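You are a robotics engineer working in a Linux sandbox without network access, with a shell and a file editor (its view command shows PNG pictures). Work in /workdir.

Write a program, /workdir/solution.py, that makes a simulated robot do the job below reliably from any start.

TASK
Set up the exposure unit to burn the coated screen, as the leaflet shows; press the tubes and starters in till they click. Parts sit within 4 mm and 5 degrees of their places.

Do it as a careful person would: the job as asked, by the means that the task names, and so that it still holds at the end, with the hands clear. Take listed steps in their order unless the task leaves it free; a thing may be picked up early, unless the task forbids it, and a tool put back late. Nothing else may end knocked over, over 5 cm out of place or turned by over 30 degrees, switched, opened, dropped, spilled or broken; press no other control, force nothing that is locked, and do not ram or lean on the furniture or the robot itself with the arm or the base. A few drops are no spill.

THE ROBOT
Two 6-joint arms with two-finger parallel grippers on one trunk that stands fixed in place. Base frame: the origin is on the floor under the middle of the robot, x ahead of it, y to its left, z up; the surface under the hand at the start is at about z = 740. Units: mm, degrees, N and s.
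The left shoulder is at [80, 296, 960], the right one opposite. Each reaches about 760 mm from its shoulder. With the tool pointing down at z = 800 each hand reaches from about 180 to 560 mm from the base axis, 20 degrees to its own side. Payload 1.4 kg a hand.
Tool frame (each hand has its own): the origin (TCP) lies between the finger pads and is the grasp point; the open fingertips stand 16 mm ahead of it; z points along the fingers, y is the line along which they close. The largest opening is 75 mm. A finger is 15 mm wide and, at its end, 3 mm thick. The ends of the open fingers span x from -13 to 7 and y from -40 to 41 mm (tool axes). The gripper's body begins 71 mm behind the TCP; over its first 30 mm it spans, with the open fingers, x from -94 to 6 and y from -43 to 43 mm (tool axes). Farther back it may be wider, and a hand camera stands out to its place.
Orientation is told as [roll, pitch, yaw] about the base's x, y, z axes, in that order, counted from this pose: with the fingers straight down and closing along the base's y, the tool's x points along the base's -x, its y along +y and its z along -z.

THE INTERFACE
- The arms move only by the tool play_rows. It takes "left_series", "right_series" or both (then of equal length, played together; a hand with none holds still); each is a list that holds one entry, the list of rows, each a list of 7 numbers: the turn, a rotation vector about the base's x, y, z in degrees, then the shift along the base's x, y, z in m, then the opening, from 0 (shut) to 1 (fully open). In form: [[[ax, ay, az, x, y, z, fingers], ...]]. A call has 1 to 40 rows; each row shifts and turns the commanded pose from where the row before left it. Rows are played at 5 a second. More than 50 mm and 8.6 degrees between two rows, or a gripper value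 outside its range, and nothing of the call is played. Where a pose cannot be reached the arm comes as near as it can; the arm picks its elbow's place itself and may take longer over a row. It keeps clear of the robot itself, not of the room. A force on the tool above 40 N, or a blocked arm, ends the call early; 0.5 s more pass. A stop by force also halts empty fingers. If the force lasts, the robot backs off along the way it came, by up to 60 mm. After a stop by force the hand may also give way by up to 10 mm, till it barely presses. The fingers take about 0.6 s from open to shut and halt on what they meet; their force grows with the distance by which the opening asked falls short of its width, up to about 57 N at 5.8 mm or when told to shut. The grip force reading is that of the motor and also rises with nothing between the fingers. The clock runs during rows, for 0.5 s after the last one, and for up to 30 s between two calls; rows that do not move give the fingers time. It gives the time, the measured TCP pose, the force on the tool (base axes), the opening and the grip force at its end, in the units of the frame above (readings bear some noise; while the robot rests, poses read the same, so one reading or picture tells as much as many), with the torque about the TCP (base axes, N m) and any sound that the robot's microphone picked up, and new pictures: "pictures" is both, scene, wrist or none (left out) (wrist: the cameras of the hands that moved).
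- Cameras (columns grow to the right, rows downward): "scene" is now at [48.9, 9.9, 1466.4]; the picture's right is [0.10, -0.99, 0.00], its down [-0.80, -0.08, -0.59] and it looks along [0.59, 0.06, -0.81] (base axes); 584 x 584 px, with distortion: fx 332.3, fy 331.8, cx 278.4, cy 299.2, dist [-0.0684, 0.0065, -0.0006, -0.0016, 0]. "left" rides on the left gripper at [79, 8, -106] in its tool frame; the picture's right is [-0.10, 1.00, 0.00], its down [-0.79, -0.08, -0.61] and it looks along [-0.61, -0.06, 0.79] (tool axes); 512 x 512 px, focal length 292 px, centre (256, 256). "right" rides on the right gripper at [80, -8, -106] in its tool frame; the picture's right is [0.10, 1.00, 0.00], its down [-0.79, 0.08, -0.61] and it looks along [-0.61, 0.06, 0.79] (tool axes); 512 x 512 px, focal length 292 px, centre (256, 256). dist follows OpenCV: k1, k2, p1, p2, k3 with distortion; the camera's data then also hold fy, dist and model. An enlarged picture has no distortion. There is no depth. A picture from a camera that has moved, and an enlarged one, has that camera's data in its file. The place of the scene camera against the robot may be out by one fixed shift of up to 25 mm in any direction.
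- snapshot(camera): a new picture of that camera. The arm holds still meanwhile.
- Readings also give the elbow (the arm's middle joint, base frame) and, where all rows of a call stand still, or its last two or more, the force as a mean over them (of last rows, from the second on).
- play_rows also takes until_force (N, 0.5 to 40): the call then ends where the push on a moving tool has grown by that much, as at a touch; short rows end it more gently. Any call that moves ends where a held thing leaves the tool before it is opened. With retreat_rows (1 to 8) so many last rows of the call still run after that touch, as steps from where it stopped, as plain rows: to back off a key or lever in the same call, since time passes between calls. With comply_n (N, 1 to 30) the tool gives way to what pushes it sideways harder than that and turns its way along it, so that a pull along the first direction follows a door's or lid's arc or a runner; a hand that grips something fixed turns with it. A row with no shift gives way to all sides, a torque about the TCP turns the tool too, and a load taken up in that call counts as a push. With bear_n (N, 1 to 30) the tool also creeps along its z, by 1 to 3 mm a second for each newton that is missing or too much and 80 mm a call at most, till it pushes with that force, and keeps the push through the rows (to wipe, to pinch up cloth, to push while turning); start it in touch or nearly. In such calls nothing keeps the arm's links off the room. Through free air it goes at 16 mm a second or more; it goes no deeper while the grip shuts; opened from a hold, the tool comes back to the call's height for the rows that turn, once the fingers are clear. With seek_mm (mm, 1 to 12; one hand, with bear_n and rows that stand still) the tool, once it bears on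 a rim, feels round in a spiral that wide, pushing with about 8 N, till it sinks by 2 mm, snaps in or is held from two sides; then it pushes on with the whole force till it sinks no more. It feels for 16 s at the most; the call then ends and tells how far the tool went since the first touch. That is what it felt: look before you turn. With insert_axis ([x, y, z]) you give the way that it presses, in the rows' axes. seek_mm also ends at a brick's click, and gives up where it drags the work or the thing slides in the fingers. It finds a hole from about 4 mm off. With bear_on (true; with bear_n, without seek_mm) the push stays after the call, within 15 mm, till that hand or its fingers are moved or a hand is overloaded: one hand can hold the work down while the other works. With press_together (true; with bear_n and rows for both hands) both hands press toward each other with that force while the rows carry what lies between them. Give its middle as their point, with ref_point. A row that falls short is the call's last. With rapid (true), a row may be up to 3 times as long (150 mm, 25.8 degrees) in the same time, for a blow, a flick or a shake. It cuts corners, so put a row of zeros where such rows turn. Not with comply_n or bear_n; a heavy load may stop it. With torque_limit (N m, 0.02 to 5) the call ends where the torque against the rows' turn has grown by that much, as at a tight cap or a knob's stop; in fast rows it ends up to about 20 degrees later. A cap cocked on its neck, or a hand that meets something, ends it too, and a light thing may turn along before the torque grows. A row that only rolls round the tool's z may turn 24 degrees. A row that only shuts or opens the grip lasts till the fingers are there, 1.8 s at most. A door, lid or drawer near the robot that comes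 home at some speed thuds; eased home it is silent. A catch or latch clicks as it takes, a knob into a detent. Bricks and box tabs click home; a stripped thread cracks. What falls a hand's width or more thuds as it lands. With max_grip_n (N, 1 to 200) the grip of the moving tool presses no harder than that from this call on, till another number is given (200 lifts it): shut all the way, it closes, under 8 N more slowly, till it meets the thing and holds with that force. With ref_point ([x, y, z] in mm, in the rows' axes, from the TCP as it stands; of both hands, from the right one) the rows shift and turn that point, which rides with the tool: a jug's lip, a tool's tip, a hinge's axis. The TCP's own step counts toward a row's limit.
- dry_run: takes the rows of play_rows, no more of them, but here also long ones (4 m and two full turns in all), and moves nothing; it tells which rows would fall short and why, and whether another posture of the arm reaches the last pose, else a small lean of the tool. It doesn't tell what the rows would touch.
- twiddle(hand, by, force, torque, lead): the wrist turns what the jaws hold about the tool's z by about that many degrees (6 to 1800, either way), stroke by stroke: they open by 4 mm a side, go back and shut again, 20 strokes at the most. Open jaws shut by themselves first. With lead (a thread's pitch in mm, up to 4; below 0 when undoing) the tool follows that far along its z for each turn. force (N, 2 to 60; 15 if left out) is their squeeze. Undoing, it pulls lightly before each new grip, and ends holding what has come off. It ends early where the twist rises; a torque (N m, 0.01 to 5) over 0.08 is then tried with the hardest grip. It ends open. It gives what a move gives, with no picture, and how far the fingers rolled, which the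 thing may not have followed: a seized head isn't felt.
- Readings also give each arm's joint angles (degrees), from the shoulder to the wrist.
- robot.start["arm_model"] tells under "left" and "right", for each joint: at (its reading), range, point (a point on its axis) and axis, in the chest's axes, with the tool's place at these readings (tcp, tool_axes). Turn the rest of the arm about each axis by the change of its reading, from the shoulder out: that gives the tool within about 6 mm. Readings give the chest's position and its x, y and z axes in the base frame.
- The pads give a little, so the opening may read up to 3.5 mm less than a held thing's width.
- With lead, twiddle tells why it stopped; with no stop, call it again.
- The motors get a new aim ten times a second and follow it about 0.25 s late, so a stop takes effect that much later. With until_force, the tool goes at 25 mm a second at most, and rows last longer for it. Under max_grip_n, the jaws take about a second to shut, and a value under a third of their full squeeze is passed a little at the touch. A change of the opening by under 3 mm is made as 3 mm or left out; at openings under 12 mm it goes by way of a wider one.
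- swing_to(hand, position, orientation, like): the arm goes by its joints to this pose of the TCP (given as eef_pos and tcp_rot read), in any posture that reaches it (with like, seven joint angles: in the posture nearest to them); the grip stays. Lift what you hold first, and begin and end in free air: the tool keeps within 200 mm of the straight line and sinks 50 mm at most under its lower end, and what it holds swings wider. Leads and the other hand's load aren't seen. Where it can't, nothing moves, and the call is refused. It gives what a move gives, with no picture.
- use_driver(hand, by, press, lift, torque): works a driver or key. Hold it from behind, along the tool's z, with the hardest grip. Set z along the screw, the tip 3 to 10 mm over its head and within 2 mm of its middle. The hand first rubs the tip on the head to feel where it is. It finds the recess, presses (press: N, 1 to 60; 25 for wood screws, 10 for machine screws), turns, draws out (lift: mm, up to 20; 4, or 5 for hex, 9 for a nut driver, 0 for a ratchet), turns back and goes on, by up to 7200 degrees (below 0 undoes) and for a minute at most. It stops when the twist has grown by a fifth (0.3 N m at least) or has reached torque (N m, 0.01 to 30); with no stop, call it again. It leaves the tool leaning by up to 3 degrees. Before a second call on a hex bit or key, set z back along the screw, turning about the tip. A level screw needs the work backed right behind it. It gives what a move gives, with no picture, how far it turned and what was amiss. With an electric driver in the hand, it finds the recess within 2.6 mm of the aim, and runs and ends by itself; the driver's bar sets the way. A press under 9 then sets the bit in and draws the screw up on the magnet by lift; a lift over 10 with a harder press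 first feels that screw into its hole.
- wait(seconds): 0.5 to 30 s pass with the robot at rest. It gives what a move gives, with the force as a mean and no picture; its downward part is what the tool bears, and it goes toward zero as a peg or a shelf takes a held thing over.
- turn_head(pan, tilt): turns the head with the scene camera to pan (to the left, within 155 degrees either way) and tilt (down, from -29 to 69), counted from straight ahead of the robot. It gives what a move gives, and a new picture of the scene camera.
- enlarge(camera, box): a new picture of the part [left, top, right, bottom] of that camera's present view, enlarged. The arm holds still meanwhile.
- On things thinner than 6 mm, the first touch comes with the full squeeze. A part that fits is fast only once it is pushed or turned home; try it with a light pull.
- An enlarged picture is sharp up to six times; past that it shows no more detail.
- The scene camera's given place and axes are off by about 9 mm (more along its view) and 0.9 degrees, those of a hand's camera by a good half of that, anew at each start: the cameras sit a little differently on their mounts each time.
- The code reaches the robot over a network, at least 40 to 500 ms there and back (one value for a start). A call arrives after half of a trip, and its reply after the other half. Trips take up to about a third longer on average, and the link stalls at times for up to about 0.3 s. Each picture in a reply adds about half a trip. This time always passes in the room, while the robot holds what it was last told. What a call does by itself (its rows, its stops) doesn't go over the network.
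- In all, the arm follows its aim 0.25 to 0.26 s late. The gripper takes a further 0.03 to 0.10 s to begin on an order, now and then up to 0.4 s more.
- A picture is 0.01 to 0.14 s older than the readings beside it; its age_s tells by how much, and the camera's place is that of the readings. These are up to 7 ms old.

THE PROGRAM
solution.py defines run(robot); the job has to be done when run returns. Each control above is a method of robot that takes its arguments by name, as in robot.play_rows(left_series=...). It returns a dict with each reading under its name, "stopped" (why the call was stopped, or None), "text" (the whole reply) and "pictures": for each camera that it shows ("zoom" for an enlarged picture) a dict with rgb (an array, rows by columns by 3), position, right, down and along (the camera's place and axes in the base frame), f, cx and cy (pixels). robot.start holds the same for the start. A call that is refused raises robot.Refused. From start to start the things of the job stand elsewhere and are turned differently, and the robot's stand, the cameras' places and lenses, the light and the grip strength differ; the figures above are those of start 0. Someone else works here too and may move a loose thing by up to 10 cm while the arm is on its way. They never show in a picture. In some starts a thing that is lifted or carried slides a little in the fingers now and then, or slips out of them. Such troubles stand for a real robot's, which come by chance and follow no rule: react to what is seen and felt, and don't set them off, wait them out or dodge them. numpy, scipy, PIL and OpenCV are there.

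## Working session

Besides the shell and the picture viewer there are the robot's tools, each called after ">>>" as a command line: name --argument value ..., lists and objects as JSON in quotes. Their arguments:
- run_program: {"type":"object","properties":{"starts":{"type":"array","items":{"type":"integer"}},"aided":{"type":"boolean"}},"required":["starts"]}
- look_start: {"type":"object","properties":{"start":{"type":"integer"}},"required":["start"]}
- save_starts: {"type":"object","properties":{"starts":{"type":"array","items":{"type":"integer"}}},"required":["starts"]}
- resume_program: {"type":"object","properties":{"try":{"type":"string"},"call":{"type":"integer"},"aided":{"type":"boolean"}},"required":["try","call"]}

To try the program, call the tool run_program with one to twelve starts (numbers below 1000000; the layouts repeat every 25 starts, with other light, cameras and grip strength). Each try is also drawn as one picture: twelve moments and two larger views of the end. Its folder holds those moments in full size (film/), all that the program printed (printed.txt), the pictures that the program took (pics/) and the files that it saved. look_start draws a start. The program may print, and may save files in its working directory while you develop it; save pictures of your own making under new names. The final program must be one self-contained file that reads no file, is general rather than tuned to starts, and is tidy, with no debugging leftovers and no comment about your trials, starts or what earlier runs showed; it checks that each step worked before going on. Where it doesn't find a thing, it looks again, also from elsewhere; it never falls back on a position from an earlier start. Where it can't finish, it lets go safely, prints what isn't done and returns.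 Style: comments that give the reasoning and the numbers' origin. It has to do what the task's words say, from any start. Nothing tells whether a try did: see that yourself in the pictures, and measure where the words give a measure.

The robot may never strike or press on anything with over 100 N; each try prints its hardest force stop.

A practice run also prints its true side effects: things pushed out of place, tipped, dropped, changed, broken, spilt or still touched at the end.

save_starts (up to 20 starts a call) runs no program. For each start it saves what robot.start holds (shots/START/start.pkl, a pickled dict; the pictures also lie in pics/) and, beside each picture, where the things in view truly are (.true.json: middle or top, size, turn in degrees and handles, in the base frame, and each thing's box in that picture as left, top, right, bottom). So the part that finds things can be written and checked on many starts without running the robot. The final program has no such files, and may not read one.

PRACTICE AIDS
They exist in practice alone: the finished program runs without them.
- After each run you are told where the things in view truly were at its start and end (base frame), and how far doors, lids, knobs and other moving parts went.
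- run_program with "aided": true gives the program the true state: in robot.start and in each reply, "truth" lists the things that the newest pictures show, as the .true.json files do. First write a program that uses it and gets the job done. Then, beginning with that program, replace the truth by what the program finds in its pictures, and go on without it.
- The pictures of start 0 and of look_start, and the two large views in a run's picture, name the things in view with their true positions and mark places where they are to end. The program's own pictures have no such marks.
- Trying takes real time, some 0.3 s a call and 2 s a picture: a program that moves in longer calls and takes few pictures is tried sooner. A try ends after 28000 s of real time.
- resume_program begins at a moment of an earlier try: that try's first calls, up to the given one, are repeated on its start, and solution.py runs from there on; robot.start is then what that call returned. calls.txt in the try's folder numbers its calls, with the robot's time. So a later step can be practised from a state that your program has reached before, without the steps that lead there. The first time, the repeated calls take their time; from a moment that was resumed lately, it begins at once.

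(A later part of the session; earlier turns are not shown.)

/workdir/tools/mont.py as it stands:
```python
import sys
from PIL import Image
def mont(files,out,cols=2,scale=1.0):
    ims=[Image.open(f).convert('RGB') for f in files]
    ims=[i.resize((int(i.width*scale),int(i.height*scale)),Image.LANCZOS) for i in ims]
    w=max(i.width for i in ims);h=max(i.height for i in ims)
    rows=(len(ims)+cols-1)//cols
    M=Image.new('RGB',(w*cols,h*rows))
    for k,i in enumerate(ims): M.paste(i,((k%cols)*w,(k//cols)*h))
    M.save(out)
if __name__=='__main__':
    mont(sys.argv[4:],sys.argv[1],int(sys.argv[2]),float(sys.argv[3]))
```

```bash
cd /workdir; mkdir -p dev; cat > dev/kin.py <<'EOF'
import numpy as np
from scipy.spatial.transform import Rotation as Rot
np.set_printoptions(precision=2,suppress=True,linewidth=170)
R0=np.diag([-1.,1,-1])
def rot(v): return Rot.from_rotvec(np.radians(v)).as_matrix()
def rotvec(R): return np.degrees(Rot.from_matrix(R).as_rotvec())
def rx(a): return rot([a,0,0])
def ry(a): return rot([0,a,0])
def rz(a): return rot([0,0,a])
def pose(R=np.eye(3),p=(0,0,0)):
    T=np.eye(4);T[:3,:3]=R;T[:3,3]=p;return T
def inv(T): return pose(T[:3,:3].T,-T[:3,:3].T@T[:3,3])
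def rpy(r): return Rot.from_euler('xyz',r,degrees=True).as_matrix()@R0
def torpy(R): return Rot.from_matrix(R@R0.T).as_euler('xyz',degrees=True)
SIDE={'left':1,'right':-1}
def joints(h,q):
    s=SIDE[h]; return np.array([-s*q[0],q[1],q[3]-90,q[4]-90,s*(q[5]-90),s*q[6]])
def unjoints(h,a):
    s=SIDE[h]; return [-s*a[0],a[1],0,a[2]+90,a[3]+90,90+s*a[4],s*a[5]]
def fk(h,a,all=False):
    T=pose(rz(a[0]),(60,300*SIDE[h],960));fr=[T]
    for R,p in ((ry(a[1]),(20,0,0)),(ry(a[2]),(0,0,264)),(ry(a[3]),(245,0,60)),(rx(a[4]),(0,0,-74)),(rz(a[5]),(0,0,0)),(R0,(-44,0,-166.3))):
        T=T@pose(R,p);fr.append(T)
    return fr if all else T
def ik(h,T):
    R=T[:3,:3]@R0
    W=T[:3,3]+R@np.array([44,0,166.3])-np.array([60,300*SIDE[h],960])
    a0=np.degrees(np.arctan2(W[1],W[0]))
    pitch,a4,a5=Rot.from_matrix(rz(-a0)@R).as_euler('YXZ',degrees=True)
    x=np.hypot(W[0],W[1])-20+74*np.sin(np.radians(pitch));z=W[2]+74*np.cos(np.radians(pitch))
    L1,L2=264,np.hypot(245,60);d=np.hypot(x,z)
    if d>L1+L2: return None
    a1=np.degrees(np.arctan2(x,z)-np.arccos((L1*L1+d*d-L2*L2)/(2*L1*d)))
    a2=180-np.degrees(np.arccos((L1*L1+L2*L2-d*d)/(2*L1*L2)))-np.degrees(np.arctan2(245,60))
    return np.array([a0,a1,a2,pitch-a1-a2,a4,a5])
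def read(r,h): return pose(rpy(r[h+'_tcp_rot']),r[h+'_eef_pos'])
def rows(T0,T1,g,step=30,astep=6,n=None):
    v=rotvec(T1[:3,:3]@T0[:3,:3].T);d=T1[:3,3]-T0[:3,3]
    n=n or max(1,int(np.ceil(max(np.linalg.norm(d)/step,np.linalg.norm(v)/astep))))
    return [[*map(float,v/n),*map(float,d/n/1000),g] for _ in range(n)]
def diff(A,B): return np.r_[A[:3,3]-B[:3,3],rotvec(A[:3,:3]@B[:3,:3].T)]
EOF
cat > solution.py <<'EOF'
import sys,os,time
sys.path.insert(0,'/workdir/dev')
from kin import *
def run(robot):
    print(os.getcwd())
    r=robot.start
    h='right'
    print(diff(fk(h,joints(h,r[h+'_joint angles'])),read(r,h)), ik(h,read(r,h)),joints(h,r[h+'_joint angles']))
    C=read(r,h)
    def go(T,g=1,**k):
        nonlocal C,r
        t=time.time()
        r=robot.play_rows(**{h+'_series':[rows(C,T,g)]},**k);C=T
        a=joints(h,r[h+'_joint angles'])
        print('t',r['t'],'err',diff(read(r,h),C),'jerr',a-ik(h,C),'F',r[h+'_force'],r['stopped'],'%.2f'%(time.time()-t))
    def sh(d,v=(0,0,0)):
        T=C.copy();T[:3,3]+=d;T[:3,:3]=rot(v)@T[:3,:3];return T
    go(sh((0,0,0)));print(r['text'])
    go(pose(R0,(400,-250,900)));print(r['text'])
    go(sh((0,0,0)))
    go(sh((0,0,0)))
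    for ax in np.eye(3):
        print(ax)
        for s in (1,1,1,1,1,1,-1,-1,-1,-1,-1,-1):
            go(sh(ax*s))
    for ax in np.eye(3):
        print(ax)
        for s in (1,1,1,-1,-1,-1):
            go(sh((0,0,0),ax*s))
    for d in ((0,0,-40),(0,0,40),(50,0,0),(-50,0,0),(0,50,0),(0,-50,0)):
        go(sh(d));go(sh((0,0,0)))
    r2=robot.wait(seconds=2);print(r2['text'])
    print(robot.dry_run(right_series=[rows(C,sh((300,0,0)),1)])['text'])
EOF
```

```text
(no output)
```

>>> run_program --starts '[0]'

```text
start 0: the program ran to its end; ended at 62 s after 72 calls; force stops 0; side effects: none; picture: runs/004_start0/film.png
truly, at the start (base frame, mm): exposure case middle [482.0, 80.0, 772.0], turned -161.0 degrees; glass plate middle [542.0, 378.0, 764.0], turned -81.0 degrees; film positive middle [558.0, -153.0, 755.0], turned -71.0 degrees; coated screen middle [361.0, 467.0, 759.0], turned -94.0 degrees; pressure pad middle [647.0, -349.0, 771.0], turned -160.0 degrees; steel weight middle [377.0, 355.0, 767.0], turned 18.0 degrees; steel weight middle [309.0, 309.0, 767.0], turned -22.0 degrees; lamp tube middle [324.0, -205.0, 761.0], turned -89.0 degrees; lamp starter middle [303.0, -395.0, 759.0], turned -23.0 degrees; lamp tube middle [372.0, -204.0, 761.0], turned -89.0 degrees; lamp starter middle [403.0, -432.0, 755.0], turned -117.0 degrees; lamp tube middle [328.0, -304.0, 757.0], turned 176.0 degrees; lamp starter middle [488.0, -304.0, 759.0], turned -102.0 degrees; lamp board middle [465.0, -268.0, 750.0], turned -89.0 degrees; glass board middle [457.0, 415.0, 744.0], turned -94.0 degrees; folded teal t-shirt middle [505.0, -679.0, 792.0], turned -90.0 degrees
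truly, at the end (base frame, mm): exposure case middle [482.0, 80.0, 772.0], turned -161.0 degrees; glass plate middle [542.0, 378.0, 764.0], turned -81.0 degrees; film positive middle [558.0, -153.0, 755.0], turned -71.0 degrees; coated screen middle [361.0, 467.0, 759.0], turned -94.0 degrees; pressure pad middle [647.0, -349.0, 771.0], turned -160.0 degrees; steel weight middle [377.0, 355.0, 767.0], turned 18.0 degrees; steel weight middle [309.0, 309.0, 767.0], turned -22.0 degrees; lamp tube middle [324.0, -205.0, 761.0], turned -89.0 degrees; lamp starter middle [303.0, -395.0, 759.0], turned -23.0 degrees; lamp tube middle [372.0, -204.0, 761.0], turned -89.0 degrees; lamp starter middle [403.0, -432.0, 755.0], turned -117.0 degrees; lamp tube middle [328.0, -304.0, 757.0], turned 176.0 degrees; lamp starter middle [488.0, -304.0, 759.0], turned -102.0 degrees; lamp board middle [465.0, -268.0, 750.0], turned -89.0 degrees; glass board middle [457.0, 415.0, 744.0], turned -94.0 degrees
  0.62 -0.42  0.5   0.2   0.43] F [1.0, 0.9, -1.1] None 0.39
t 48.8 err [-0.5  0.1 -1.4  0.1  0.7  0.4] jerr [-0.02  0.64 -0.45  0.51  0.2   0.42] F [1.1, -0.2, 0.1] None 0.39
t 49.8 err [ 0.8 -0.1  2.7  0.2 -0.1  0.3] jerr [-0.02 -0.09 -0.49  0.48  0.2   0.42] F [0.4, -0.1, 1.6] None 0.49
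t 50.6 err [ 0.5 -0.1  2.8  0.2  0.   0.3] jerr [-0.02 -0.09 -0.49  0.58  0.2   0.42] F [-0.3, -0.1, 1.4] None 0.63
t 51.6 err [ 0.6  0.9 -3.7  0.1  0.5  0.4] jerr [ 0.08  0.84 -0.35  0.01  0.2   0.32] F [-1.7, -0.9, -2.5] None 0.54
t 52.4 err [ 0.8  0.8 -3.8  0.1  0.5  0.3] jerr [-0.02  0.84 -0.35 -0.09  0.2   0.32] F [0.7, 0.3, -0.1] None 0.41
t 53.4 err [ 1.4  1.3  0.7  0.2 -0.2  0.1] jerr [ 0.13 -0.03 -0.24 -0.03  0.2  -0.03] F [-6.0, -0.8, -1.0] None 0.55
t 54.2 err [ 1.7  1.4  0.9  0.2 -0.3  0.1] jerr [ 0.13 -0.03 -0.24 -0.13  0.2  -0.03] F [-2.2, 0.7, -0.5] None 0.41
t 55.2 err [ 1.7 -0.8 -0.7  0.1  0.7  0.1] jerr [-0.22  0.94 -1.15  0.81  0.2   0.32] F [6.5, 1.3, 0.3] None 0.54
t 56.0 err [ 1.4 -0.3 -1.   0.1  0.7  0.1] jerr [-0.12  1.04 -1.15  0.91  0.2   0.32] F [2.6, 0.4, -0.3] None 0.60
t 57.0 err [ 1.7 -0.3 -0.1  0.4 -0.2  0.2] jerr [-0.2   0.02 -0.15 -0.27  0.3   0.4 ] F [-2.4, -1.2, -0.6] None 0.50
t 57.9 err [ 1.7 -0.1  0.   0.4 -0.2  0.2] jerr [-0.2   0.02 -0.15 -0.27  0.3   0.4 ] F [-1.4, 0.1, 0.9] None 0.38
t 58.9 err [ 0.9  0.7 -2.1  0.1  0.7  0.1] jerr [-0.02  0.94 -0.85  0.51  0.2   0.12] F [0.6, 0.0, -0.2] None 0.51
t 59.7 err [ 0.8  0.6 -2.1  0.1  0.7 -0. ] jerr [-0.02  0.94 -0.85  0.61  0.2   0.02] F [2.3, -0.4, -0.9] None 0.39
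t: 62.3
left_eef_pos: [317.4, 232.9, 974.5]
left_tcp_rot: [0.5, 0.9, 0.0]
left_force: [0.7, 0.2, 0.2]
left_mean force: [-0.12, 0.05, -0.15]
left_ft_torque: [-0.02, 0.02, -0.04]
left_width: 75.0
left_grasp_force: 0.0
left_joint angles: [12.7, 8.9, 0.0, 96.4, 75.7, 90.3, 12.7]
left_elbow: [118.8, 287.0, 1220.8]
right_eef_pos: [400.8, -249.5, 897.9]
right_tcp_rot: [0.1, 0.7, 0.0]
right_force: [1.8, 0.2, -0.6]
right_mean force: [1.87, 0.54, 0.22]
right_ft_torque: [0.03, 0.04, 0.03]
right_width: 75.0
right_grasp_force: 0.1
right_joint angles: [7.4, 28.2, 0.0, 88.1, 64.4, 89.8, 7.4]
right_elbow: [204.0, -281.0, 1193.0]
chest position: [-0.2, 0.0, 960.0]
chest axes: [[1.0, 0.0, 0.0], [0.0, 1.0, 0.0], [0.0, 0.0, 1.0]]
head pan, tilt: [5.9, 53.9]
right hand would fall short: row 4, 5, 6, 7, 8, 9, 10 (row 4: joint 4 at its end (1 is at the shoulder); short by 8.0 mm and 0.0 degrees; no clear posture reaches the last pose from here)
```

```bash
cd /workdir; cat runs/002*/printed.txt | cut -c1-200
```

```text
cat: 'runs/002*/printed.txt': No such file or directory
```

```bash
cd /workdir; grep -v -E '^(left|right|chest|head)' runs/004*/printed.txt | cut -c1-130 | head -64; head -5 runs/004*/calls.txt | cut -c1-300
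```

```text
/workdir/runs/004_start0
[ 0.35  0.04  0.22 -0.   -0.11 -0.  ] [-24.71   5.43  10.94 -16.47  -0.94  24.71] [-24.7   5.4  10.9 -16.5  -0.9  24.7]
t 0.8 err [0.2 0.  0.  0.  0.  0. ] jerr [ 0.01 -0.03 -0.04 -0.03  0.04 -0.01] F [0.4, 0.1, -0.1] None 0.41
t: 0.8
t 3.0 err [-1.6 -0.7  1.8 -0.2  0.2 -0.1] jerr [-0.02 -0.26  0.05  0.41 -0.2  -0.08] F [-4.8, -0.1, -1.2] None 1.08
t: 3.0
t 3.8 err [-1.2 -0.7  1.8 -0.2  0.1 -0.1] jerr [-0.02 -0.16 -0.15  0.41 -0.2   0.02] F [-1.5, -0.7, -0.6] None 0.39
t 4.6 err [-1.2 -0.7  1.8 -0.2  0.1 -0.1] jerr [-0.02 -0.16 -0.15  0.41 -0.2   0.02] F [-2.1, 0.0, 0.2] None 0.40
[1. 0. 0.]
t 5.4 err [-0.4 -0.3  1.4 -0.2  0.   0. ] jerr [ 0.   -0.18 -0.12  0.3  -0.2  -0.1 ] F [-2.8, -1.5, 0.2] None 0.39
t 6.2 err [-1.1 -0.6  1.  -0.1  0.  -0.1] jerr [ 0.02 -0.3   0.2   0.09 -0.1  -0.02] F [-0.9, -0.9, 0.0] None 0.59
t 7.0 err [-1.9 -0.3  0.8 -0.1  0.   0. ] jerr [ 0.04 -0.42  0.43 -0.02 -0.1  -0.04] F [-5.5, -0.3, -1.2] None 0.38
t 7.8 err [-1.  -0.1  0.8 -0.1 -0.1 -0. ] jerr [ 0.06 -0.34  0.36 -0.13 -0.1  -0.06] F [-2.0, -1.0, -0.6] None 0.39
t 8.6 err [-1.2  0.2  0.3 -0.1 -0.1 -0. ] jerr [ 0.08 -0.36  0.49 -0.24 -0.1  -0.08] F [-2.6, 0.1, -0.1] None 0.38
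t 9.4 err [ 0.  -0.1  1.  -0.1 -0.3 -0.1] jerr [-0.01 -0.28  0.22 -0.15 -0.1  -0.09] F [-3.9, -0.8, -0.5] None 0.38
t 10.3 err [ 1.3  0.4  1.1 -0.1 -0.4 -0. ] jerr [ 0.08 -0.16 -0.11 -0.14 -0.1  -0.08] F [-0.4, -0.1, 0.1] None 0.38
t 11.1 err [ 1.5 -1.   0.2 -0.1 -0.2 -0.2] jerr [-0.14  0.06 -0.24 -0.03 -0.1  -0.06] F [-2.0, 0.8, -0.7] None 0.38
t 11.9 err [ 1.2  0.1 -0.7 -0.1  0.   0. ] jerr [ 0.04  0.28 -0.27 -0.02 -0.1  -0.04] F [4.7, -0.2, 2.2] None 0.57
t 12.7 err [ 1.2 -0.1 -1.  -0.2  0.2 -0.1] jerr [ 0.02  0.5  -0.5   0.19 -0.1  -0.02] F [1.0, 0.1, -0.1] None 0.42
t 13.5 err [-0.1 -0.5 -0.8 -0.2  0.3 -0.1] jerr [ 0.    0.32 -0.32  0.3  -0.1  -0.  ] F [2.5, 0.3, 1.2] None 0.42
t 14.3 err [ 0.6 -0.4 -1.5 -0.2  0.4  0. ] jerr [-0.02  0.64 -0.45  0.31 -0.1   0.02] F [2.1, 0.6, -0.1] None 0.42
[0. 1. 0.]
t 15.1 err [ 0.6 -1.4 -1.5 -0.2  0.4  0. ] jerr [-0.17  0.61 -0.4   0.3  -0.1   0.17] F [1.5, 0.5, 1.1] None 0.44
t 15.9 err [ 0.7 -2.2 -1.4 -0.2  0.3 -0.1] jerr [-0.31  0.48 -0.26  0.08 -0.1   0.21] F [-3.3, -0.6, 0.7] None 0.44
t 16.7 err [ 0.1 -1.5 -1.5 -0.2  0.4  0.1] jerr [-0.16  0.35 -0.22  0.17 -0.1   0.26] F [0.9, -0.4, -1.3] None 0.44
t 17.6 err [-0.3 -1.6 -1.4 -0.2  0.4  0.1] jerr [-0.2   0.32 -0.17  0.15 -0.1   0.2 ] F [1.0, 0.7, 0.1] None 0.58
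t 18.5 err [-0.2 -1.7 -1.3 -0.2  0.4  0.1] jerr [-0.15  0.29 -0.12  0.14 -0.1   0.25] F [0.9, 0.9, -0.3] None 0.42
t 19.3 err [-0.7 -1.4 -1.4 -0.2  0.4  0.1] jerr [-0.2   0.26 -0.08  0.12 -0.1   0.2 ] F [0.5, 0.1, 0.4] None 0.37
t 20.1 err [-0.5 -1.  -1.3 -0.2  0.4  0. ] jerr [-0.15  0.29 -0.12  0.14 -0.1   0.15] F [1.1, -0.2, -0.3] None 0.38
t 20.9 err [-0.4 -0.3 -1.3 -0.2  0.4  0. ] jerr [-0.    0.32 -0.17  0.15 -0.1   0.  ] F [0.5, -0.4, -0.2] None 0.38
t 21.7 err [-0.5 -0.2 -0.6 -0.2  0.3 -0.1] jerr [ 0.04  0.25 -0.12  0.17 -0.1  -0.14] F [1.1, 0.0, 0.1] None 0.38
t 22.5 err [-0.1  0.2 -1.1 -0.2  0.3 -0.1] jerr [ 0.09  0.28 -0.16  0.18 -0.1  -0.19] F [1.0, -0.6, 0.4] None 0.38
t 23.3 err [-0.2  0.9 -1.  -0.2  0.3 -0.1] jerr [ 0.13  0.31 -0.2   0.2  -0.1  -0.23] F [0.0, 1.3, -0.3] None 0.57
t 24.1 err [-0.6  0.8 -1.1 -0.2  0.4 -0.1] jerr [ 0.18  0.34 -0.05  0.21 -0.1  -0.28] F [2.2, 0.3, 0.8] None 0.38
[0. 0. 1.]
t 24.9 err [-0.8  1.5 -1.8 -0.2  0.4 -0.1] jerr [ 0.28  0.39 -0.09  0.2  -0.1  -0.28] F [-3.5, 0.4, -1.3] None 0.38
t 25.7 err [ 0.2  1.4 -1.9 -0.2  0.3 -0.1] jerr [ 0.18  0.43 -0.12 -0.01 -0.1  -0.28] F [-1.3, -0.6, -0.7] None 0.39
t 26.5 err [ 0.   0.6 -2.6 -0.2  0.3 -0.1] jerr [ 0.08  0.38  0.04 -0.12 -0.1  -0.18] F [0.3, -1.4, -0.7] None 0.37
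t 27.3 err [-0.4  0.8 -2.6 -0.2  0.3  0. ] jerr [ 0.18  0.32  0.2  -0.23 -0.1  -0.18] F [-0.4, 0.6, -1.5] None 0.37
t 28.1 err [ 0.1  0.3 -2.6 -0.2  0.2  0. ] jerr [ 0.08  0.37  0.07 -0.24 -0.1  -0.18] F [0.4, -0.6, -0.7] None 0.37
t 28.9 err [-0.5  0.8 -3.3 -0.2  0.3  0. ] jerr [ 0.18  0.41  0.23 -0.35 -0.1  -0.18] F [0.5, -0.1, -0.9] None 0.56
t 29.8 err [-0.2  0.5 -2.5 -0.2  0.3  0. ] jerr [ 0.08  0.37  0.07 -0.14 -0.1  -0.18] F [0.7, 1.1, -0.8] None 0.37
t 30.6 err [-0.4  0.1 -1.9 -0.2  0.3  0. ] jerr [ 0.08  0.32  0.   -0.03 -0.1  -0.08] F [-3.6, 0.1, -2.2] None 0.38
t 31.4 err [-0.1  0.3 -0.9 -0.2  0.3  0. ] jerr [ 0.08  0.28 -0.16  0.18 -0.1  -0.08] F [0.1, 0.1, -0.2] None 0.37
t 32.2 err [-0.4  0.5 -0.7 -0.2  0.2  0. ] jerr [ 0.18  0.23 -0.12  0.09 -0.1  -0.08] F [1.6, 0.1, 0.3] None 0.37
t 33.0 err [ 0.3  1.  -0.2 -0.1  0.1  0. ] jerr [ 0.18  0.19 -0.19  0.1  -0.1  -0.18] F [4.6, 1.2, 1.3] None 0.38
t 33.8 err [-0.6  0.2 -0.6 -0.1  0.2  0. ] jerr [ 0.08  0.14 -0.05  0.11 -0.1  -0.08] F [1.6, 0.2, 0.1] None 0.39
[1. 0. 0.]
t 34.6 err [-0.5 -0.1 -1.7 -0.4  0.2  0. ] jerr [ 0.21  0.25  0.08 -0.11 -0.39 -0.21] F [2.5, 0.5, 0.7] None 0.57
t 35.4 err [ 0.1  0.1 -2.  -0.5  0.2 -0.1] jerr [ 0.23  0.35 -0.09 -0.03 -0.49 -0.33] F [1.9, 0.1, 0.2] None 0.39
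t 36.2 err [-0.5  0.6 -2.1 -0.4  0.3 -0.2] jerr [ 0.26  0.24  0.15 -0.17 -0.38 -0.45] F [2.2, 0.5, 0.5] None 0.40
t 37.0 err [-1.1 -0.9 -2.2  0.   0.4 -0.3] jerr [-0.17  0.25  0.31 -0.13  0.11 -0.13] F [-6.1, 0.4, -1.4] None 0.40
t 37.8 err [ 1.3  0.   0.1  0.4 -0.  -0.1] jerr [-0.19  0.25 -0.32  0.09  0.41  0.09] F [-1.8, -0.7, -0.1] None 0.39
t 38.6 err [ 1.7 -0.8  0.2  0.4 -0.3  0. ] jerr [-0.32  0.04 -0.15 -0.29  0.3   0.32] F [7.0, 1.0, 0.4] None 0.40
[0. 1. 0.]
t 39.5 err [ 0.3 -0.7  0.7  0.2 -0.2 -0.1] jerr [-0.16 -0.21 -0.01 -0.07  0.17  0.06] F [-0.8, 0.2, -0.7] None 0.39
t 40.5 err [ 0.8  0.5  0.6  0.  -0.3  0.1] jerr [ 0.09 -0.07 -0.06 -0.15 -0.05 -0.09] F [-6.6, -1.7, -1.5] None 0.66
t 41.3 err [ 0.7  0.   0.6 -0.1 -0.3  0. ] jerr [ 0.04 -0.14 -0.   -0.13 -0.18 -0.05] F [-2.8, 0.2, -2.1] None 0.40
t 42.2 err [ 0.6  0.5 -1.  -0.1  0.4  0.1] jerr [ 0.09  0.63 -0.66  0.45 -0.05  0.01] F [7.4, -0.2, 0.4] None 0.43
t 43.0 err [ 0.8 -0.6 -1.2  0.   0.5 -0.1] jerr [-0.16  0.69 -0.61  0.43  0.07  0.06] F [6.8, 1.5, 0.7] None 0.39
t 43.9 err [-0.5 -0.9 -1.6  0.1  0.8 -0.1] jerr [-0.22  0.64 -0.45  0.51  0.2   0.12] F [-3.7, 0.5, -1.0] None 0.46
[0. 0. 1.]
t 44.7 err [-0.3  -0.5  -1.5   0.09  0.7  -0.2 ] jerr [-0.13  0.62 -0.42  0.5   0.2  -0.07] F [1.3, 0.6, 0.2] None 0.39
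t 45.5 err [-0.3  -0.9  -1.5   0.08  0.7  -0.5 ] jerr [-0.24  0.6  -0.39  0.49  0.2  -0.26] F [0.4, -0.1, -0.4] None 0.61
1 0.8 s play_rows
2 3.0 s play_rows
3 3.8 s play_rows
4 4.6 s play_rows
5 5.4 s play_rows
```

```bash
cd /workdir; cat > dev/ex.py <<'EOF'
from kin import *
import pickle,time
class X:
    def __init__(s,robot):
        s.robot=robot;s.r=robot.start;s.C={h:read(s.r,h) for h in SIDE};s.g={h:1. for h in SIDE};s.log=[]
    def play(s,h,R,**k):
        r=s.robot.play_rows(**{h+'_series':[R]},**k);s.r=r;return r
    def go(s,h,T,g=None,step=30,**k):
        if g is not None:s.g[h]=g
        R=rows(s.C[h],T,s.g[h],step)
        for i in range(0,len(R),40): r=s.play(h,R[i:i+40],**k)
        s.C[h]=T
        print(h,'err',diff(read(r,h),T),r[h+'_force'],r[h+'_width'],r['stopped'])
        return r
    def goj(s,h,T,g=None):
        if g is not None:s.g[h]=g
        a0=ik(h,s.C[h]);a1=ik(h,T);n=int(max(np.abs(a1-a0).max()/4,np.linalg.norm(T[:3,3]-s.C[h][:3,3])/25,rotvec(T[:3,:3]@s.C[h][:3,:3].T).__abs__().max()/4))+1
        P=[fk(h,a0+(a1-a0)*i/n) for i in range(n+1)]
        R=[rows(P[i],P[i+1],s.g[h],n=1)[0] for i in range(n)]
        for i in range(0,len(R),40): r=s.play(h,R[i:i+40])
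        s.C[h]=T
        print(h,'err',diff(read(r,h),T),r[h+'_force'],r[h+'_width'],r['stopped'])
    def keep(s,name,p):
        s.log.append(dict(name=name,pic=p,read={k:v for k,v in s.r.items() if k not in('pictures','text')}))
    def snap(s,cam,name=''):
        p=s.robot.snapshot(camera=cam)['pictures'][cam];s.keep(name or cam,p);return p
    def zoom(s,cam,box,name=''):
        p=s.robot.enlarge(camera=cam,box=[float(b) for b in box])['pictures']['zoom'];s.keep(name or cam,p);return p
    def save(s): pickle.dump(s.log,open('log.pkl','wb'))
def proj(p,X):
    d=np.asarray(X,float)-p['position'];z=d@p['along']
    return np.array([p['cx']+p['f']*(d@p['right'])/z,p['cy']+p['f']*(d@p['down'])/z]).T
def box(p,X,r):
    u=proj(p,X);s=p['f']*r/np.linalg.norm(np.asarray(X)-p['position']);n=p['rgb'].shape[0]
    u=np.clip(u,s,n-s)
    return [u[0]-s,u[1]-s,u[0]+s,u[1]+s]
def ok(h,T):
    a=ik(h,T)
    return a is not None and -85<a[1]<115 and -86<a[2]<82 and -175<a[3]<-4 and abs(a[4])<85 and abs(a[5])<115
EOF
cat > solution.py <<'EOF'
import sys
sys.path.insert(0,'/workdir/dev')
from ex import *
def run(robot):
    x=X(robot)
    t0=time.time()
    x.snap('left');x.snap('right')
    x.zoom('right',[150,170,400,420])
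    x.go('right',x.C['right'],g=0);x.go('right',x.C['right'],g=0)
    x.snap('right');x.zoom('right',[200,180,320,300])
    print(time.time()-t0)
    # gripper seen from the side by the scene camera
    x.goj('left',pose(R0,(250,450,1000)))
    for g,R in ((1,ry(-55)@R0),(1,ry(-55)@rz(90)@R0),(0,ry(-55)@R0),(0,ry(-55)@rz(-90)@R0)):
        T=pose(R,(480,-100,1130));print(ok('right',T))
        x.goj('right',T,g);x.go('right',T,g)
        p=x.snap('scene')
        x.zoom('scene',box(p,T[:3,3]+T[:3,:3]@[-15,0,-70],150))
    x.save()
EOF
```

```text
(no output)
```

>>> run_program --starts '[0]'

```text
start 0: the program ran to its end; ended at 30 s after 24 calls; force stops 0; side effects: none; picture: runs/005_start0/film.png
truly, at the start (base frame, mm): exposure case middle [482.0, 80.0, 772.0], turned -161.0 degrees; glass plate middle [542.0, 378.0, 764.0], turned -81.0 degrees; film positive middle [558.0, -153.0, 755.0], turned -71.0 degrees; coated screen middle [361.0, 467.0, 759.0], turned -94.0 degrees; pressure pad middle [647.0, -349.0, 771.0], turned -160.0 degrees; steel weight middle [377.0, 355.0, 767.0], turned 18.0 degrees; steel weight middle [309.0, 309.0, 767.0], turned -22.0 degrees; lamp tube middle [324.0, -205.0, 761.0], turned -89.0 degrees; lamp starter middle [303.0, -395.0, 759.0], turned -23.0 degrees; lamp tube middle [372.0, -204.0, 761.0], turned -89.0 degrees; lamp starter middle [403.0, -432.0, 755.0], turned -117.0 degrees; lamp tube middle [328.0, -304.0, 757.0], turned 176.0 degrees; lamp starter middle [488.0, -304.0, 759.0], turned -102.0 degrees; lamp board middle [465.0, -268.0, 750.0], turned -89.0 degrees; glass board middle [457.0, 415.0, 744.0], turned -94.0 degrees; folded teal t-shirt middle [505.0, -679.0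, 792.0], turned -90.0 degrees
truly, at the end (base frame, mm): exposure case middle [482.0, 80.0, 772.0], turned -161.0 degrees; glass plate middle [542.0, 378.0, 764.0], turned -81.0 degrees; film positive middle [558.0, -153.0, 755.0], turned -71.0 degrees; coated screen middle [361.0, 467.0, 759.0], turned -94.0 degrees; pressure pad middle [647.0, -349.0, 771.0], turned -160.0 degrees; steel weight middle [377.0, 355.0, 767.0], turned 18.0 degrees; steel weight middle [309.0, 309.0, 767.0], turned -22.0 degrees; lamp tube middle [324.0, -205.0, 761.0], turned -89.0 degrees; lamp starter middle [303.0, -395.0, 759.0], turned -23.0 degrees; lamp tube middle [372.0, -204.0, 761.0], turned -89.0 degrees; lamp starter middle [403.0, -432.0, 755.0], turned -117.0 degrees; lamp tube middle [328.0, -304.0, 757.0], turned 176.0 degrees; lamp starter middle [488.0, -304.0, 759.0], turned -102.0 degrees; glass board middle [457.0, 415.0, 744.0], turned -94.0 degrees; lamp board middle [465.0, -268.0, 750.0], turned -89.0 degrees; exposure leaflet middle [786.0, 58.0, 873.0], turned -87.0 degrees
right err [ 0.2  0.2  0.   0.  -0.   0.1] [0.3, 0.1, -0.1] 0.0 None
right err [ 0.3  0.2  0.   0.  -0.   0.1] [0.6, 0.6, -0.7] 0.0 None
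2.7692415714263916
left err [ 1.9  0.4 -0.5  0.7  0.4  0.3] [4.2, 0.7, 1.3] 75.0 None
True
right err [-1.6   0.2   0.7  -0.12  0.5   0.34] [3.7, 0.8, 2.6] 75.0 None
right err [-0.6   0.2   1.4  -0.06  0.2   0.22] [-0.6, 0.1, -0.5] 75.0 None
True
right err [ 0.7  0.1 -0.7  0.3  0.2 -0.1] [-2.7, -4.6, -2.3] 75.0 None
right err [ 0.5  0.  -0.6  0.3  0.2 -0.1] [0.0, 0.7, 1.5] 75.0 None
True
right err [-0.1   0.   -0.4  -0.17 -0.   -0.05] [-1.8, -1.9, -3.2] 0.0 None
right err [-0.2   0.2  -0.3  -0.17 -0.    0.05] [-1.5, -0.9, -0.5] 0.0 None
True
right err [ 0.5  0.7 -1.7 -0.5  0.2  0.1] [3.2, 1.9, 2.9] 0.0 None
right err [ 0.4  1.  -2.  -0.5  0.2  0.2] [2.0, 0.6, 0.8] 0.0 None
```

```bash
cd /workdir; ls runs/005*/pics | grep png | tr '\n' ' '; P=runs/005_start0/pics; python3 tools/mont.py v/a.png 3 1 $(ls $P/*.png | tail -n +5 | grep -v scene)
```

```text
000_left.png 000_right.png 000_scene.png 001_left.png 002_right.png 003_zoom.png 006_right.png 007_zoom.png 012_scene.png 013_zoom.png 017_scene.png 018_zoom.png 022_scene.png 023_zoom.png 027_scene.png 028_zoom.png 
```

View /workdir/v/a.png

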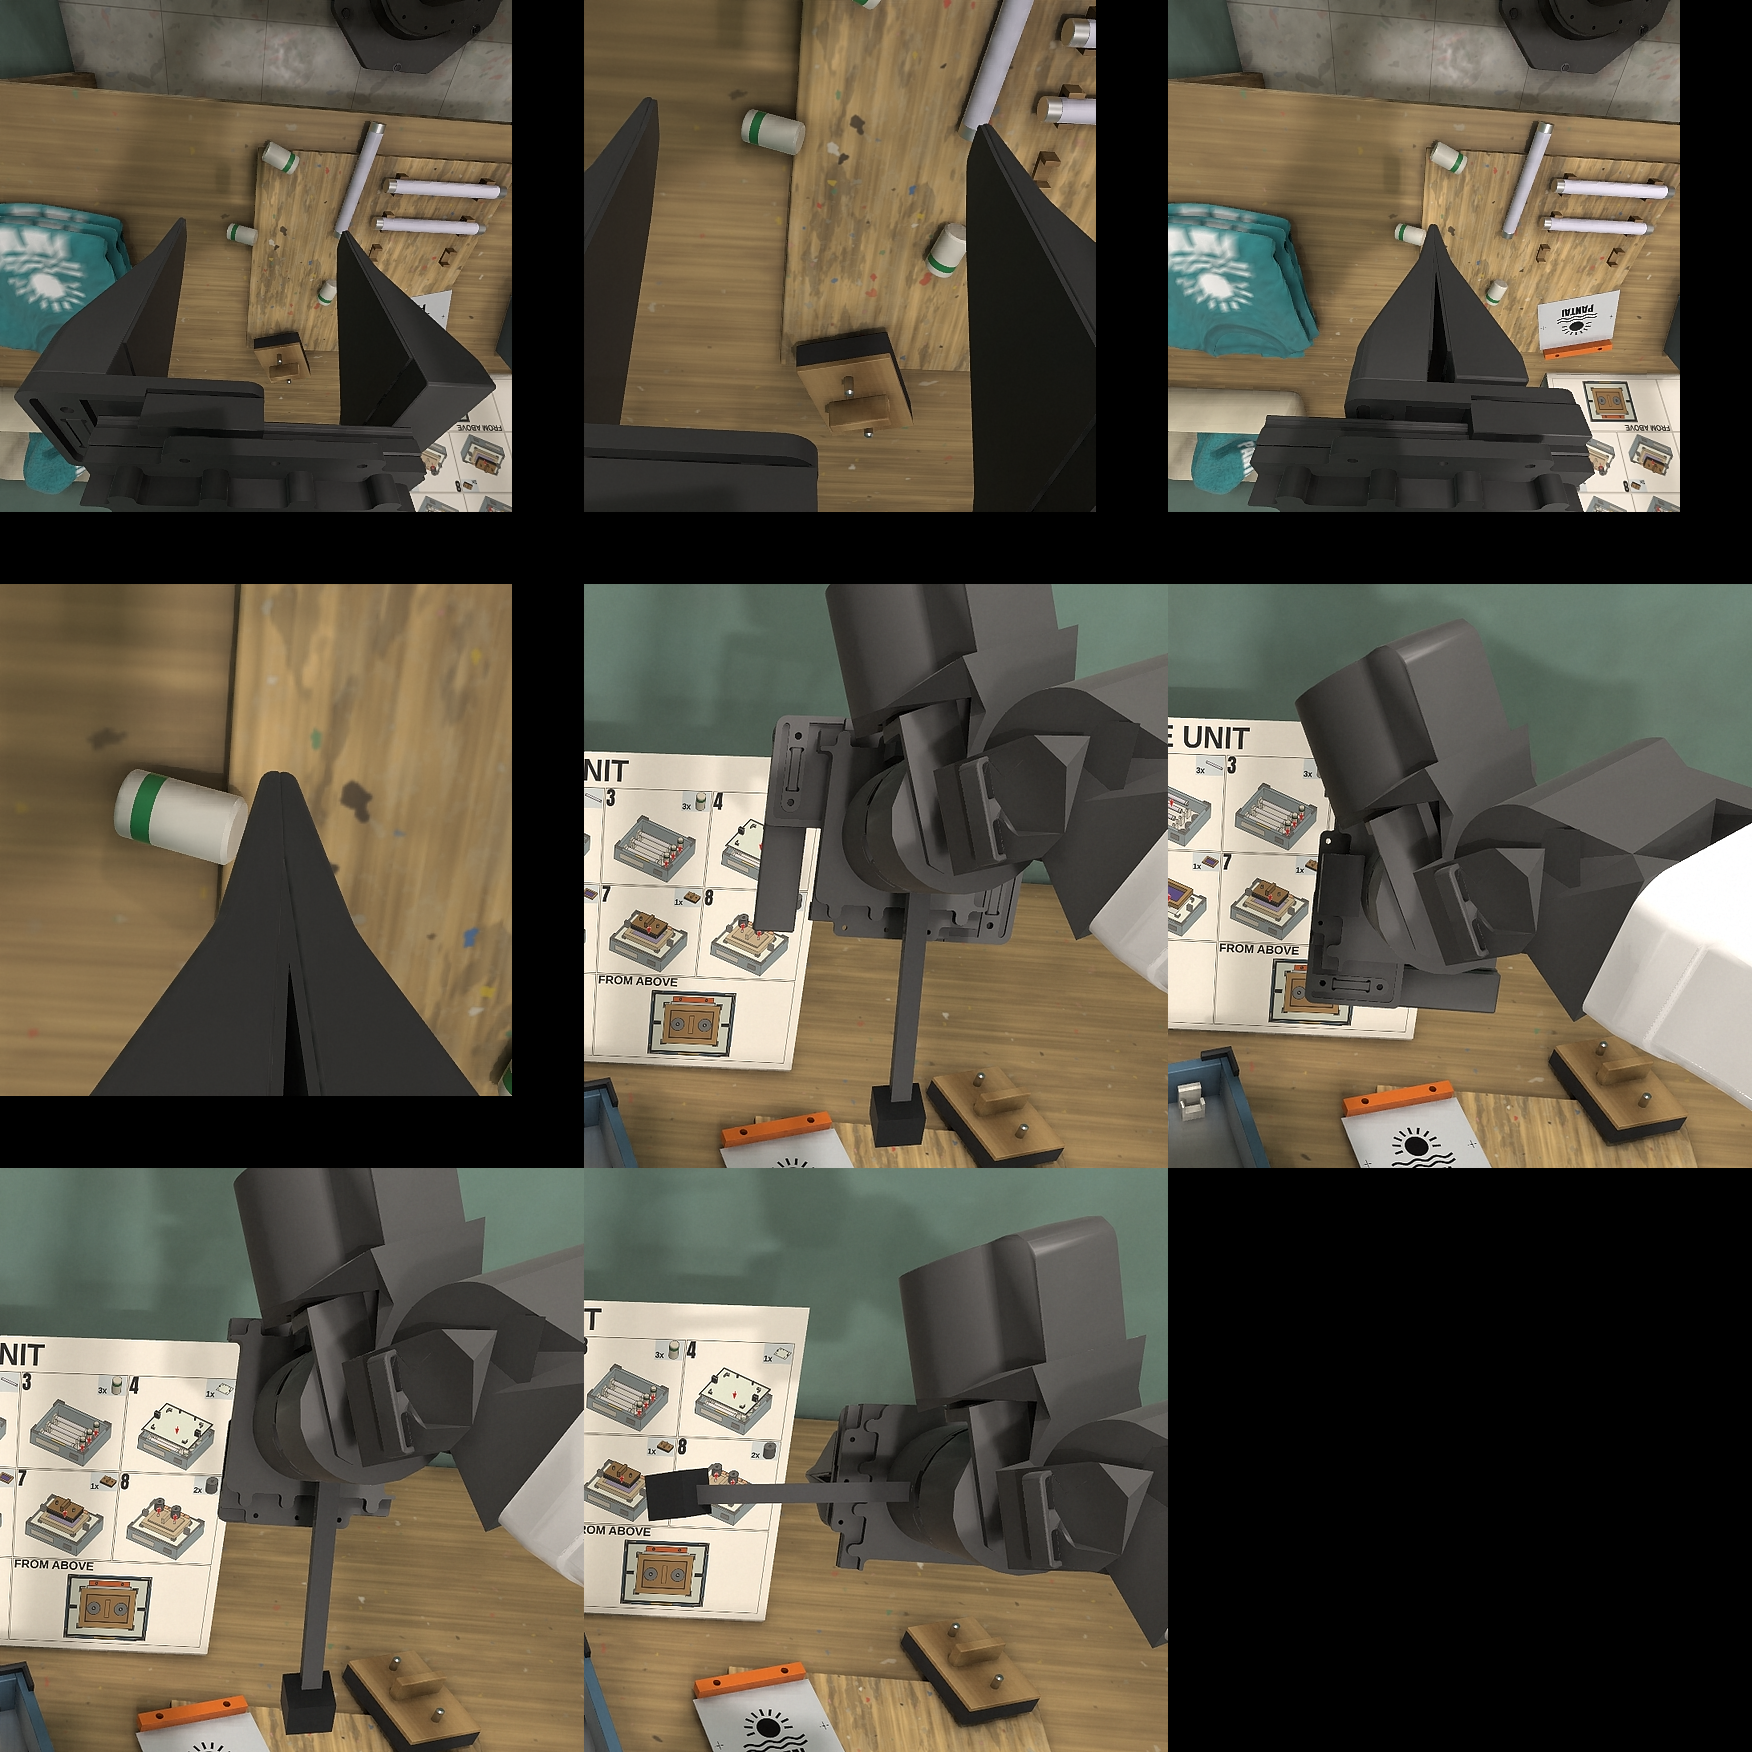

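```bash
cd /workdir; cat > solution.py <<'EOF'
import sys
sys.path.insert(0,'/workdir/dev')
from ex import *
def run(robot):
    x=X(robot)
    x.goj('left',pose(R0,(200,500,1000)))
    cam=robot.start['pictures']['scene']['position']
    P=np.array([400,-20,1050.])
    v=P+[0,-60,0]-cam;v/=np.linalg.norm(v)
    z=np.array([0,1,0.]);z-=v*(z@v);z/=np.linalg.norm(z)
    for g,roll in ((1,0),(1,90),(1,180),(1,270),(0,0),(0,90),(0,180),(0,270)):
        R=np.c_[v,np.cross(z,v),z]@rz(roll)
        T=pose(R,P);print(roll,ok('right',T),ik('right',T))
        if not ok('right',T): continue
        x.goj('right',T,g);x.go('right',T,g)
        p=x.snap('scene')
        x.zoom('scene',box(p,T[:3,3]+T[:3,:3]@[0,0,-70],125),f'{g}_{roll}')
        x.zoom('scene',box(p,T[:3,3]+T[:3,:3]@[-10,0,-25],55),f'{g}_{roll}n')
    x.save()
EOF
```

```text
(no output)
```

>>> run_program --starts '[0]'

```text
start 0: the program ran to its end; ended at 30 s after 21 calls; force stops 0; side effects: none; picture: runs/006_start0/film.png
truly, at the start (base frame, mm): exposure case middle [482.0, 80.0, 772.0], turned -161.0 degrees; glass plate middle [542.0, 378.0, 764.0], turned -81.0 degrees; film positive middle [558.0, -153.0, 755.0], turned -71.0 degrees; coated screen middle [361.0, 467.0, 759.0], turned -94.0 degrees; pressure pad middle [647.0, -349.0, 771.0], turned -160.0 degrees; steel weight middle [377.0, 355.0, 767.0], turned 18.0 degrees; steel weight middle [309.0, 309.0, 767.0], turned -22.0 degrees; lamp tube middle [324.0, -205.0, 761.0], turned -89.0 degrees; lamp starter middle [303.0, -395.0, 759.0], turned -23.0 degrees; lamp tube middle [372.0, -204.0, 761.0], turned -89.0 degrees; lamp starter middle [403.0, -432.0, 755.0], turned -117.0 degrees; lamp tube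 middle [328.0, -304.0, 757.0], turned 176.0 degrees; lamp starter middle [488.0, -304.0, 759.0], turned -102.0 degrees; lamp board middle [465.0, -268.0, 750.0], turned -89.0 degrees; glass board middle [457.0, 415.0, 744.0], turned -94.0 degrees; folded teal t-shirt middle [505.0, -679.0, 792.0], turned -90.0 degrees
truly, at the end (base frame, mm): exposure case middle [482.0, 80.0, 772.0], turned -161.0 degrees; glass plate middle [542.0, 378.0, 764.0], turned -81.0 degrees; film positive middle [558.0, -153.0, 755.0], turned -71.0 degrees; coated screen middle [361.0, 467.0, 759.0], turned -94.0 degrees; pressure pad middle [647.0, -349.0, 771.0], turned -160.0 degrees; steel weight middle [377.0, 355.0, 767.0], turned 18.0 degrees; steel weight middle [309.0, 309.0, 767.0], turned -22.0 degrees; lamp tube middle [324.0, -205.0, 761.0], turned -89.0 degrees; lamp starter middle [303.0, -395.0, 759.0], turned -23.0 degrees; lamp tube middle [372.0, -204.0, 761.0], turned -89.0 degrees; lamp starter middle [403.0, -432.0, 755.0], turned -117.0 degrees; lamp tube middle [328.0, -304.0, 757.0], turned 176.0 degrees; lamp starter middle [488.0, -304.0, 759.0], turned -102.0 degrees; glass board middle [457.0, 415.0, 744.0], turned -94.0 degrees; lamp board middle [465.0, -268.0, 750.0], turned -89.0 degrees; exposure leaflet middle [786.0, 58.0, 873.0], turned -87.0 degrees
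left err [-0.5  2.3  0.   0.2  0.5  0.3] [3.2, 2.2, 2.6] 75.0 None
0 True [  22.68   -0.72   38.19 -112.85   60.45   53.3 ]
right err [ 2.2  -2.2  -2.3  -0.09  0.37 -0.13] [-3.8, -0.4, -1.5] 75.0 None
right err [ 1.4  -1.5  -2.2  -0.09  0.37 -0.03] [-0.9, -0.2, -0.7] 75.0 None
90 True [  18.03   11.24   25.41 -109.57   64.92  -33.93]
right err [-1.9   0.8   0.1   0.13 -0.06 -0.09] [-0.5, -0.2, 0.2] 75.0 None
right err [-1.9   0.8   0.2   0.13 -0.06 -0.09] [-1.6, 0.5, -0.6] 75.0 None
180 False [  17.24   16.71   34.38 -123.5    65.68 -123.37]
270 False [  21.86    5.62   47.88 -128.5    61.23  143.73]
0 True [  22.68   -0.72   38.19 -112.85   60.45   53.3 ]
right err [ 1.1   0.8  -1.6  -0.05  0.26  0.09] [2.3, -1.3, 2.2] 0.0 None
right err [ 1.3   0.6  -1.3   0.01  0.24  0.11] [1.2, 1.1, 1.2] 0.0 None
90 True [  18.03   11.24   25.41 -109.57   64.92  -33.93]
right err [-1.1   0.2  -1.1  -0.02 -0.16 -0.02] [0.1, -0.4, -0.4] 0.0 None
right err [-1.    0.1  -1.   -0.02 -0.26 -0.12] [-0.8, 0.2, 1.4] 0.0 None
180 False [  17.24   16.71   34.38 -123.5    65.68 -123.37]
270 False [  21.86    5.62   47.88 -128.5    61.23  143.73]
```

```bash
cd /workdir; cat > tools/grid.py <<'EOF'
import sys;sys.path.insert(0,'/workdir/dev')
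from ex import *
import cv2
from PIL import Image
L=pickle.load(open('runs/006_start0/log.pkl','rb'))
ims=[]
for e in L:
    if e['name'] in('1_0','1_90','1_90n','1_0n','0_0n','0_90n'):
        p=e['pic'];T=read(e['read'],'right');im=(255*(p['rgb']/255.)**.6).astype(np.uint8).copy()
        W=lambda q:T[:3,3]+T[:3,:3]@q
        a=1 if e['name'].startswith(('1_0','0_0')) else 0
        for u in range(-100,101,20):
            for z in range(-200,21,20):
                q=np.array([0,0,z],float);q[a]=u
                if a==0:q[1]=-37*int(e['name'][0])
                cv2.circle(im,tuple(int(v) for v in proj(p,W(q))),3 if u==0 and z==0 else 1,(255,0,0),-1)
        ims.append(im)
Image.fromarray(np.vstack([np.hstack(ims[:3]),np.hstack(ims[3:])])).save('v/a.png')
EOF
python3 tools/grid.py
```

```text
(no output)
```

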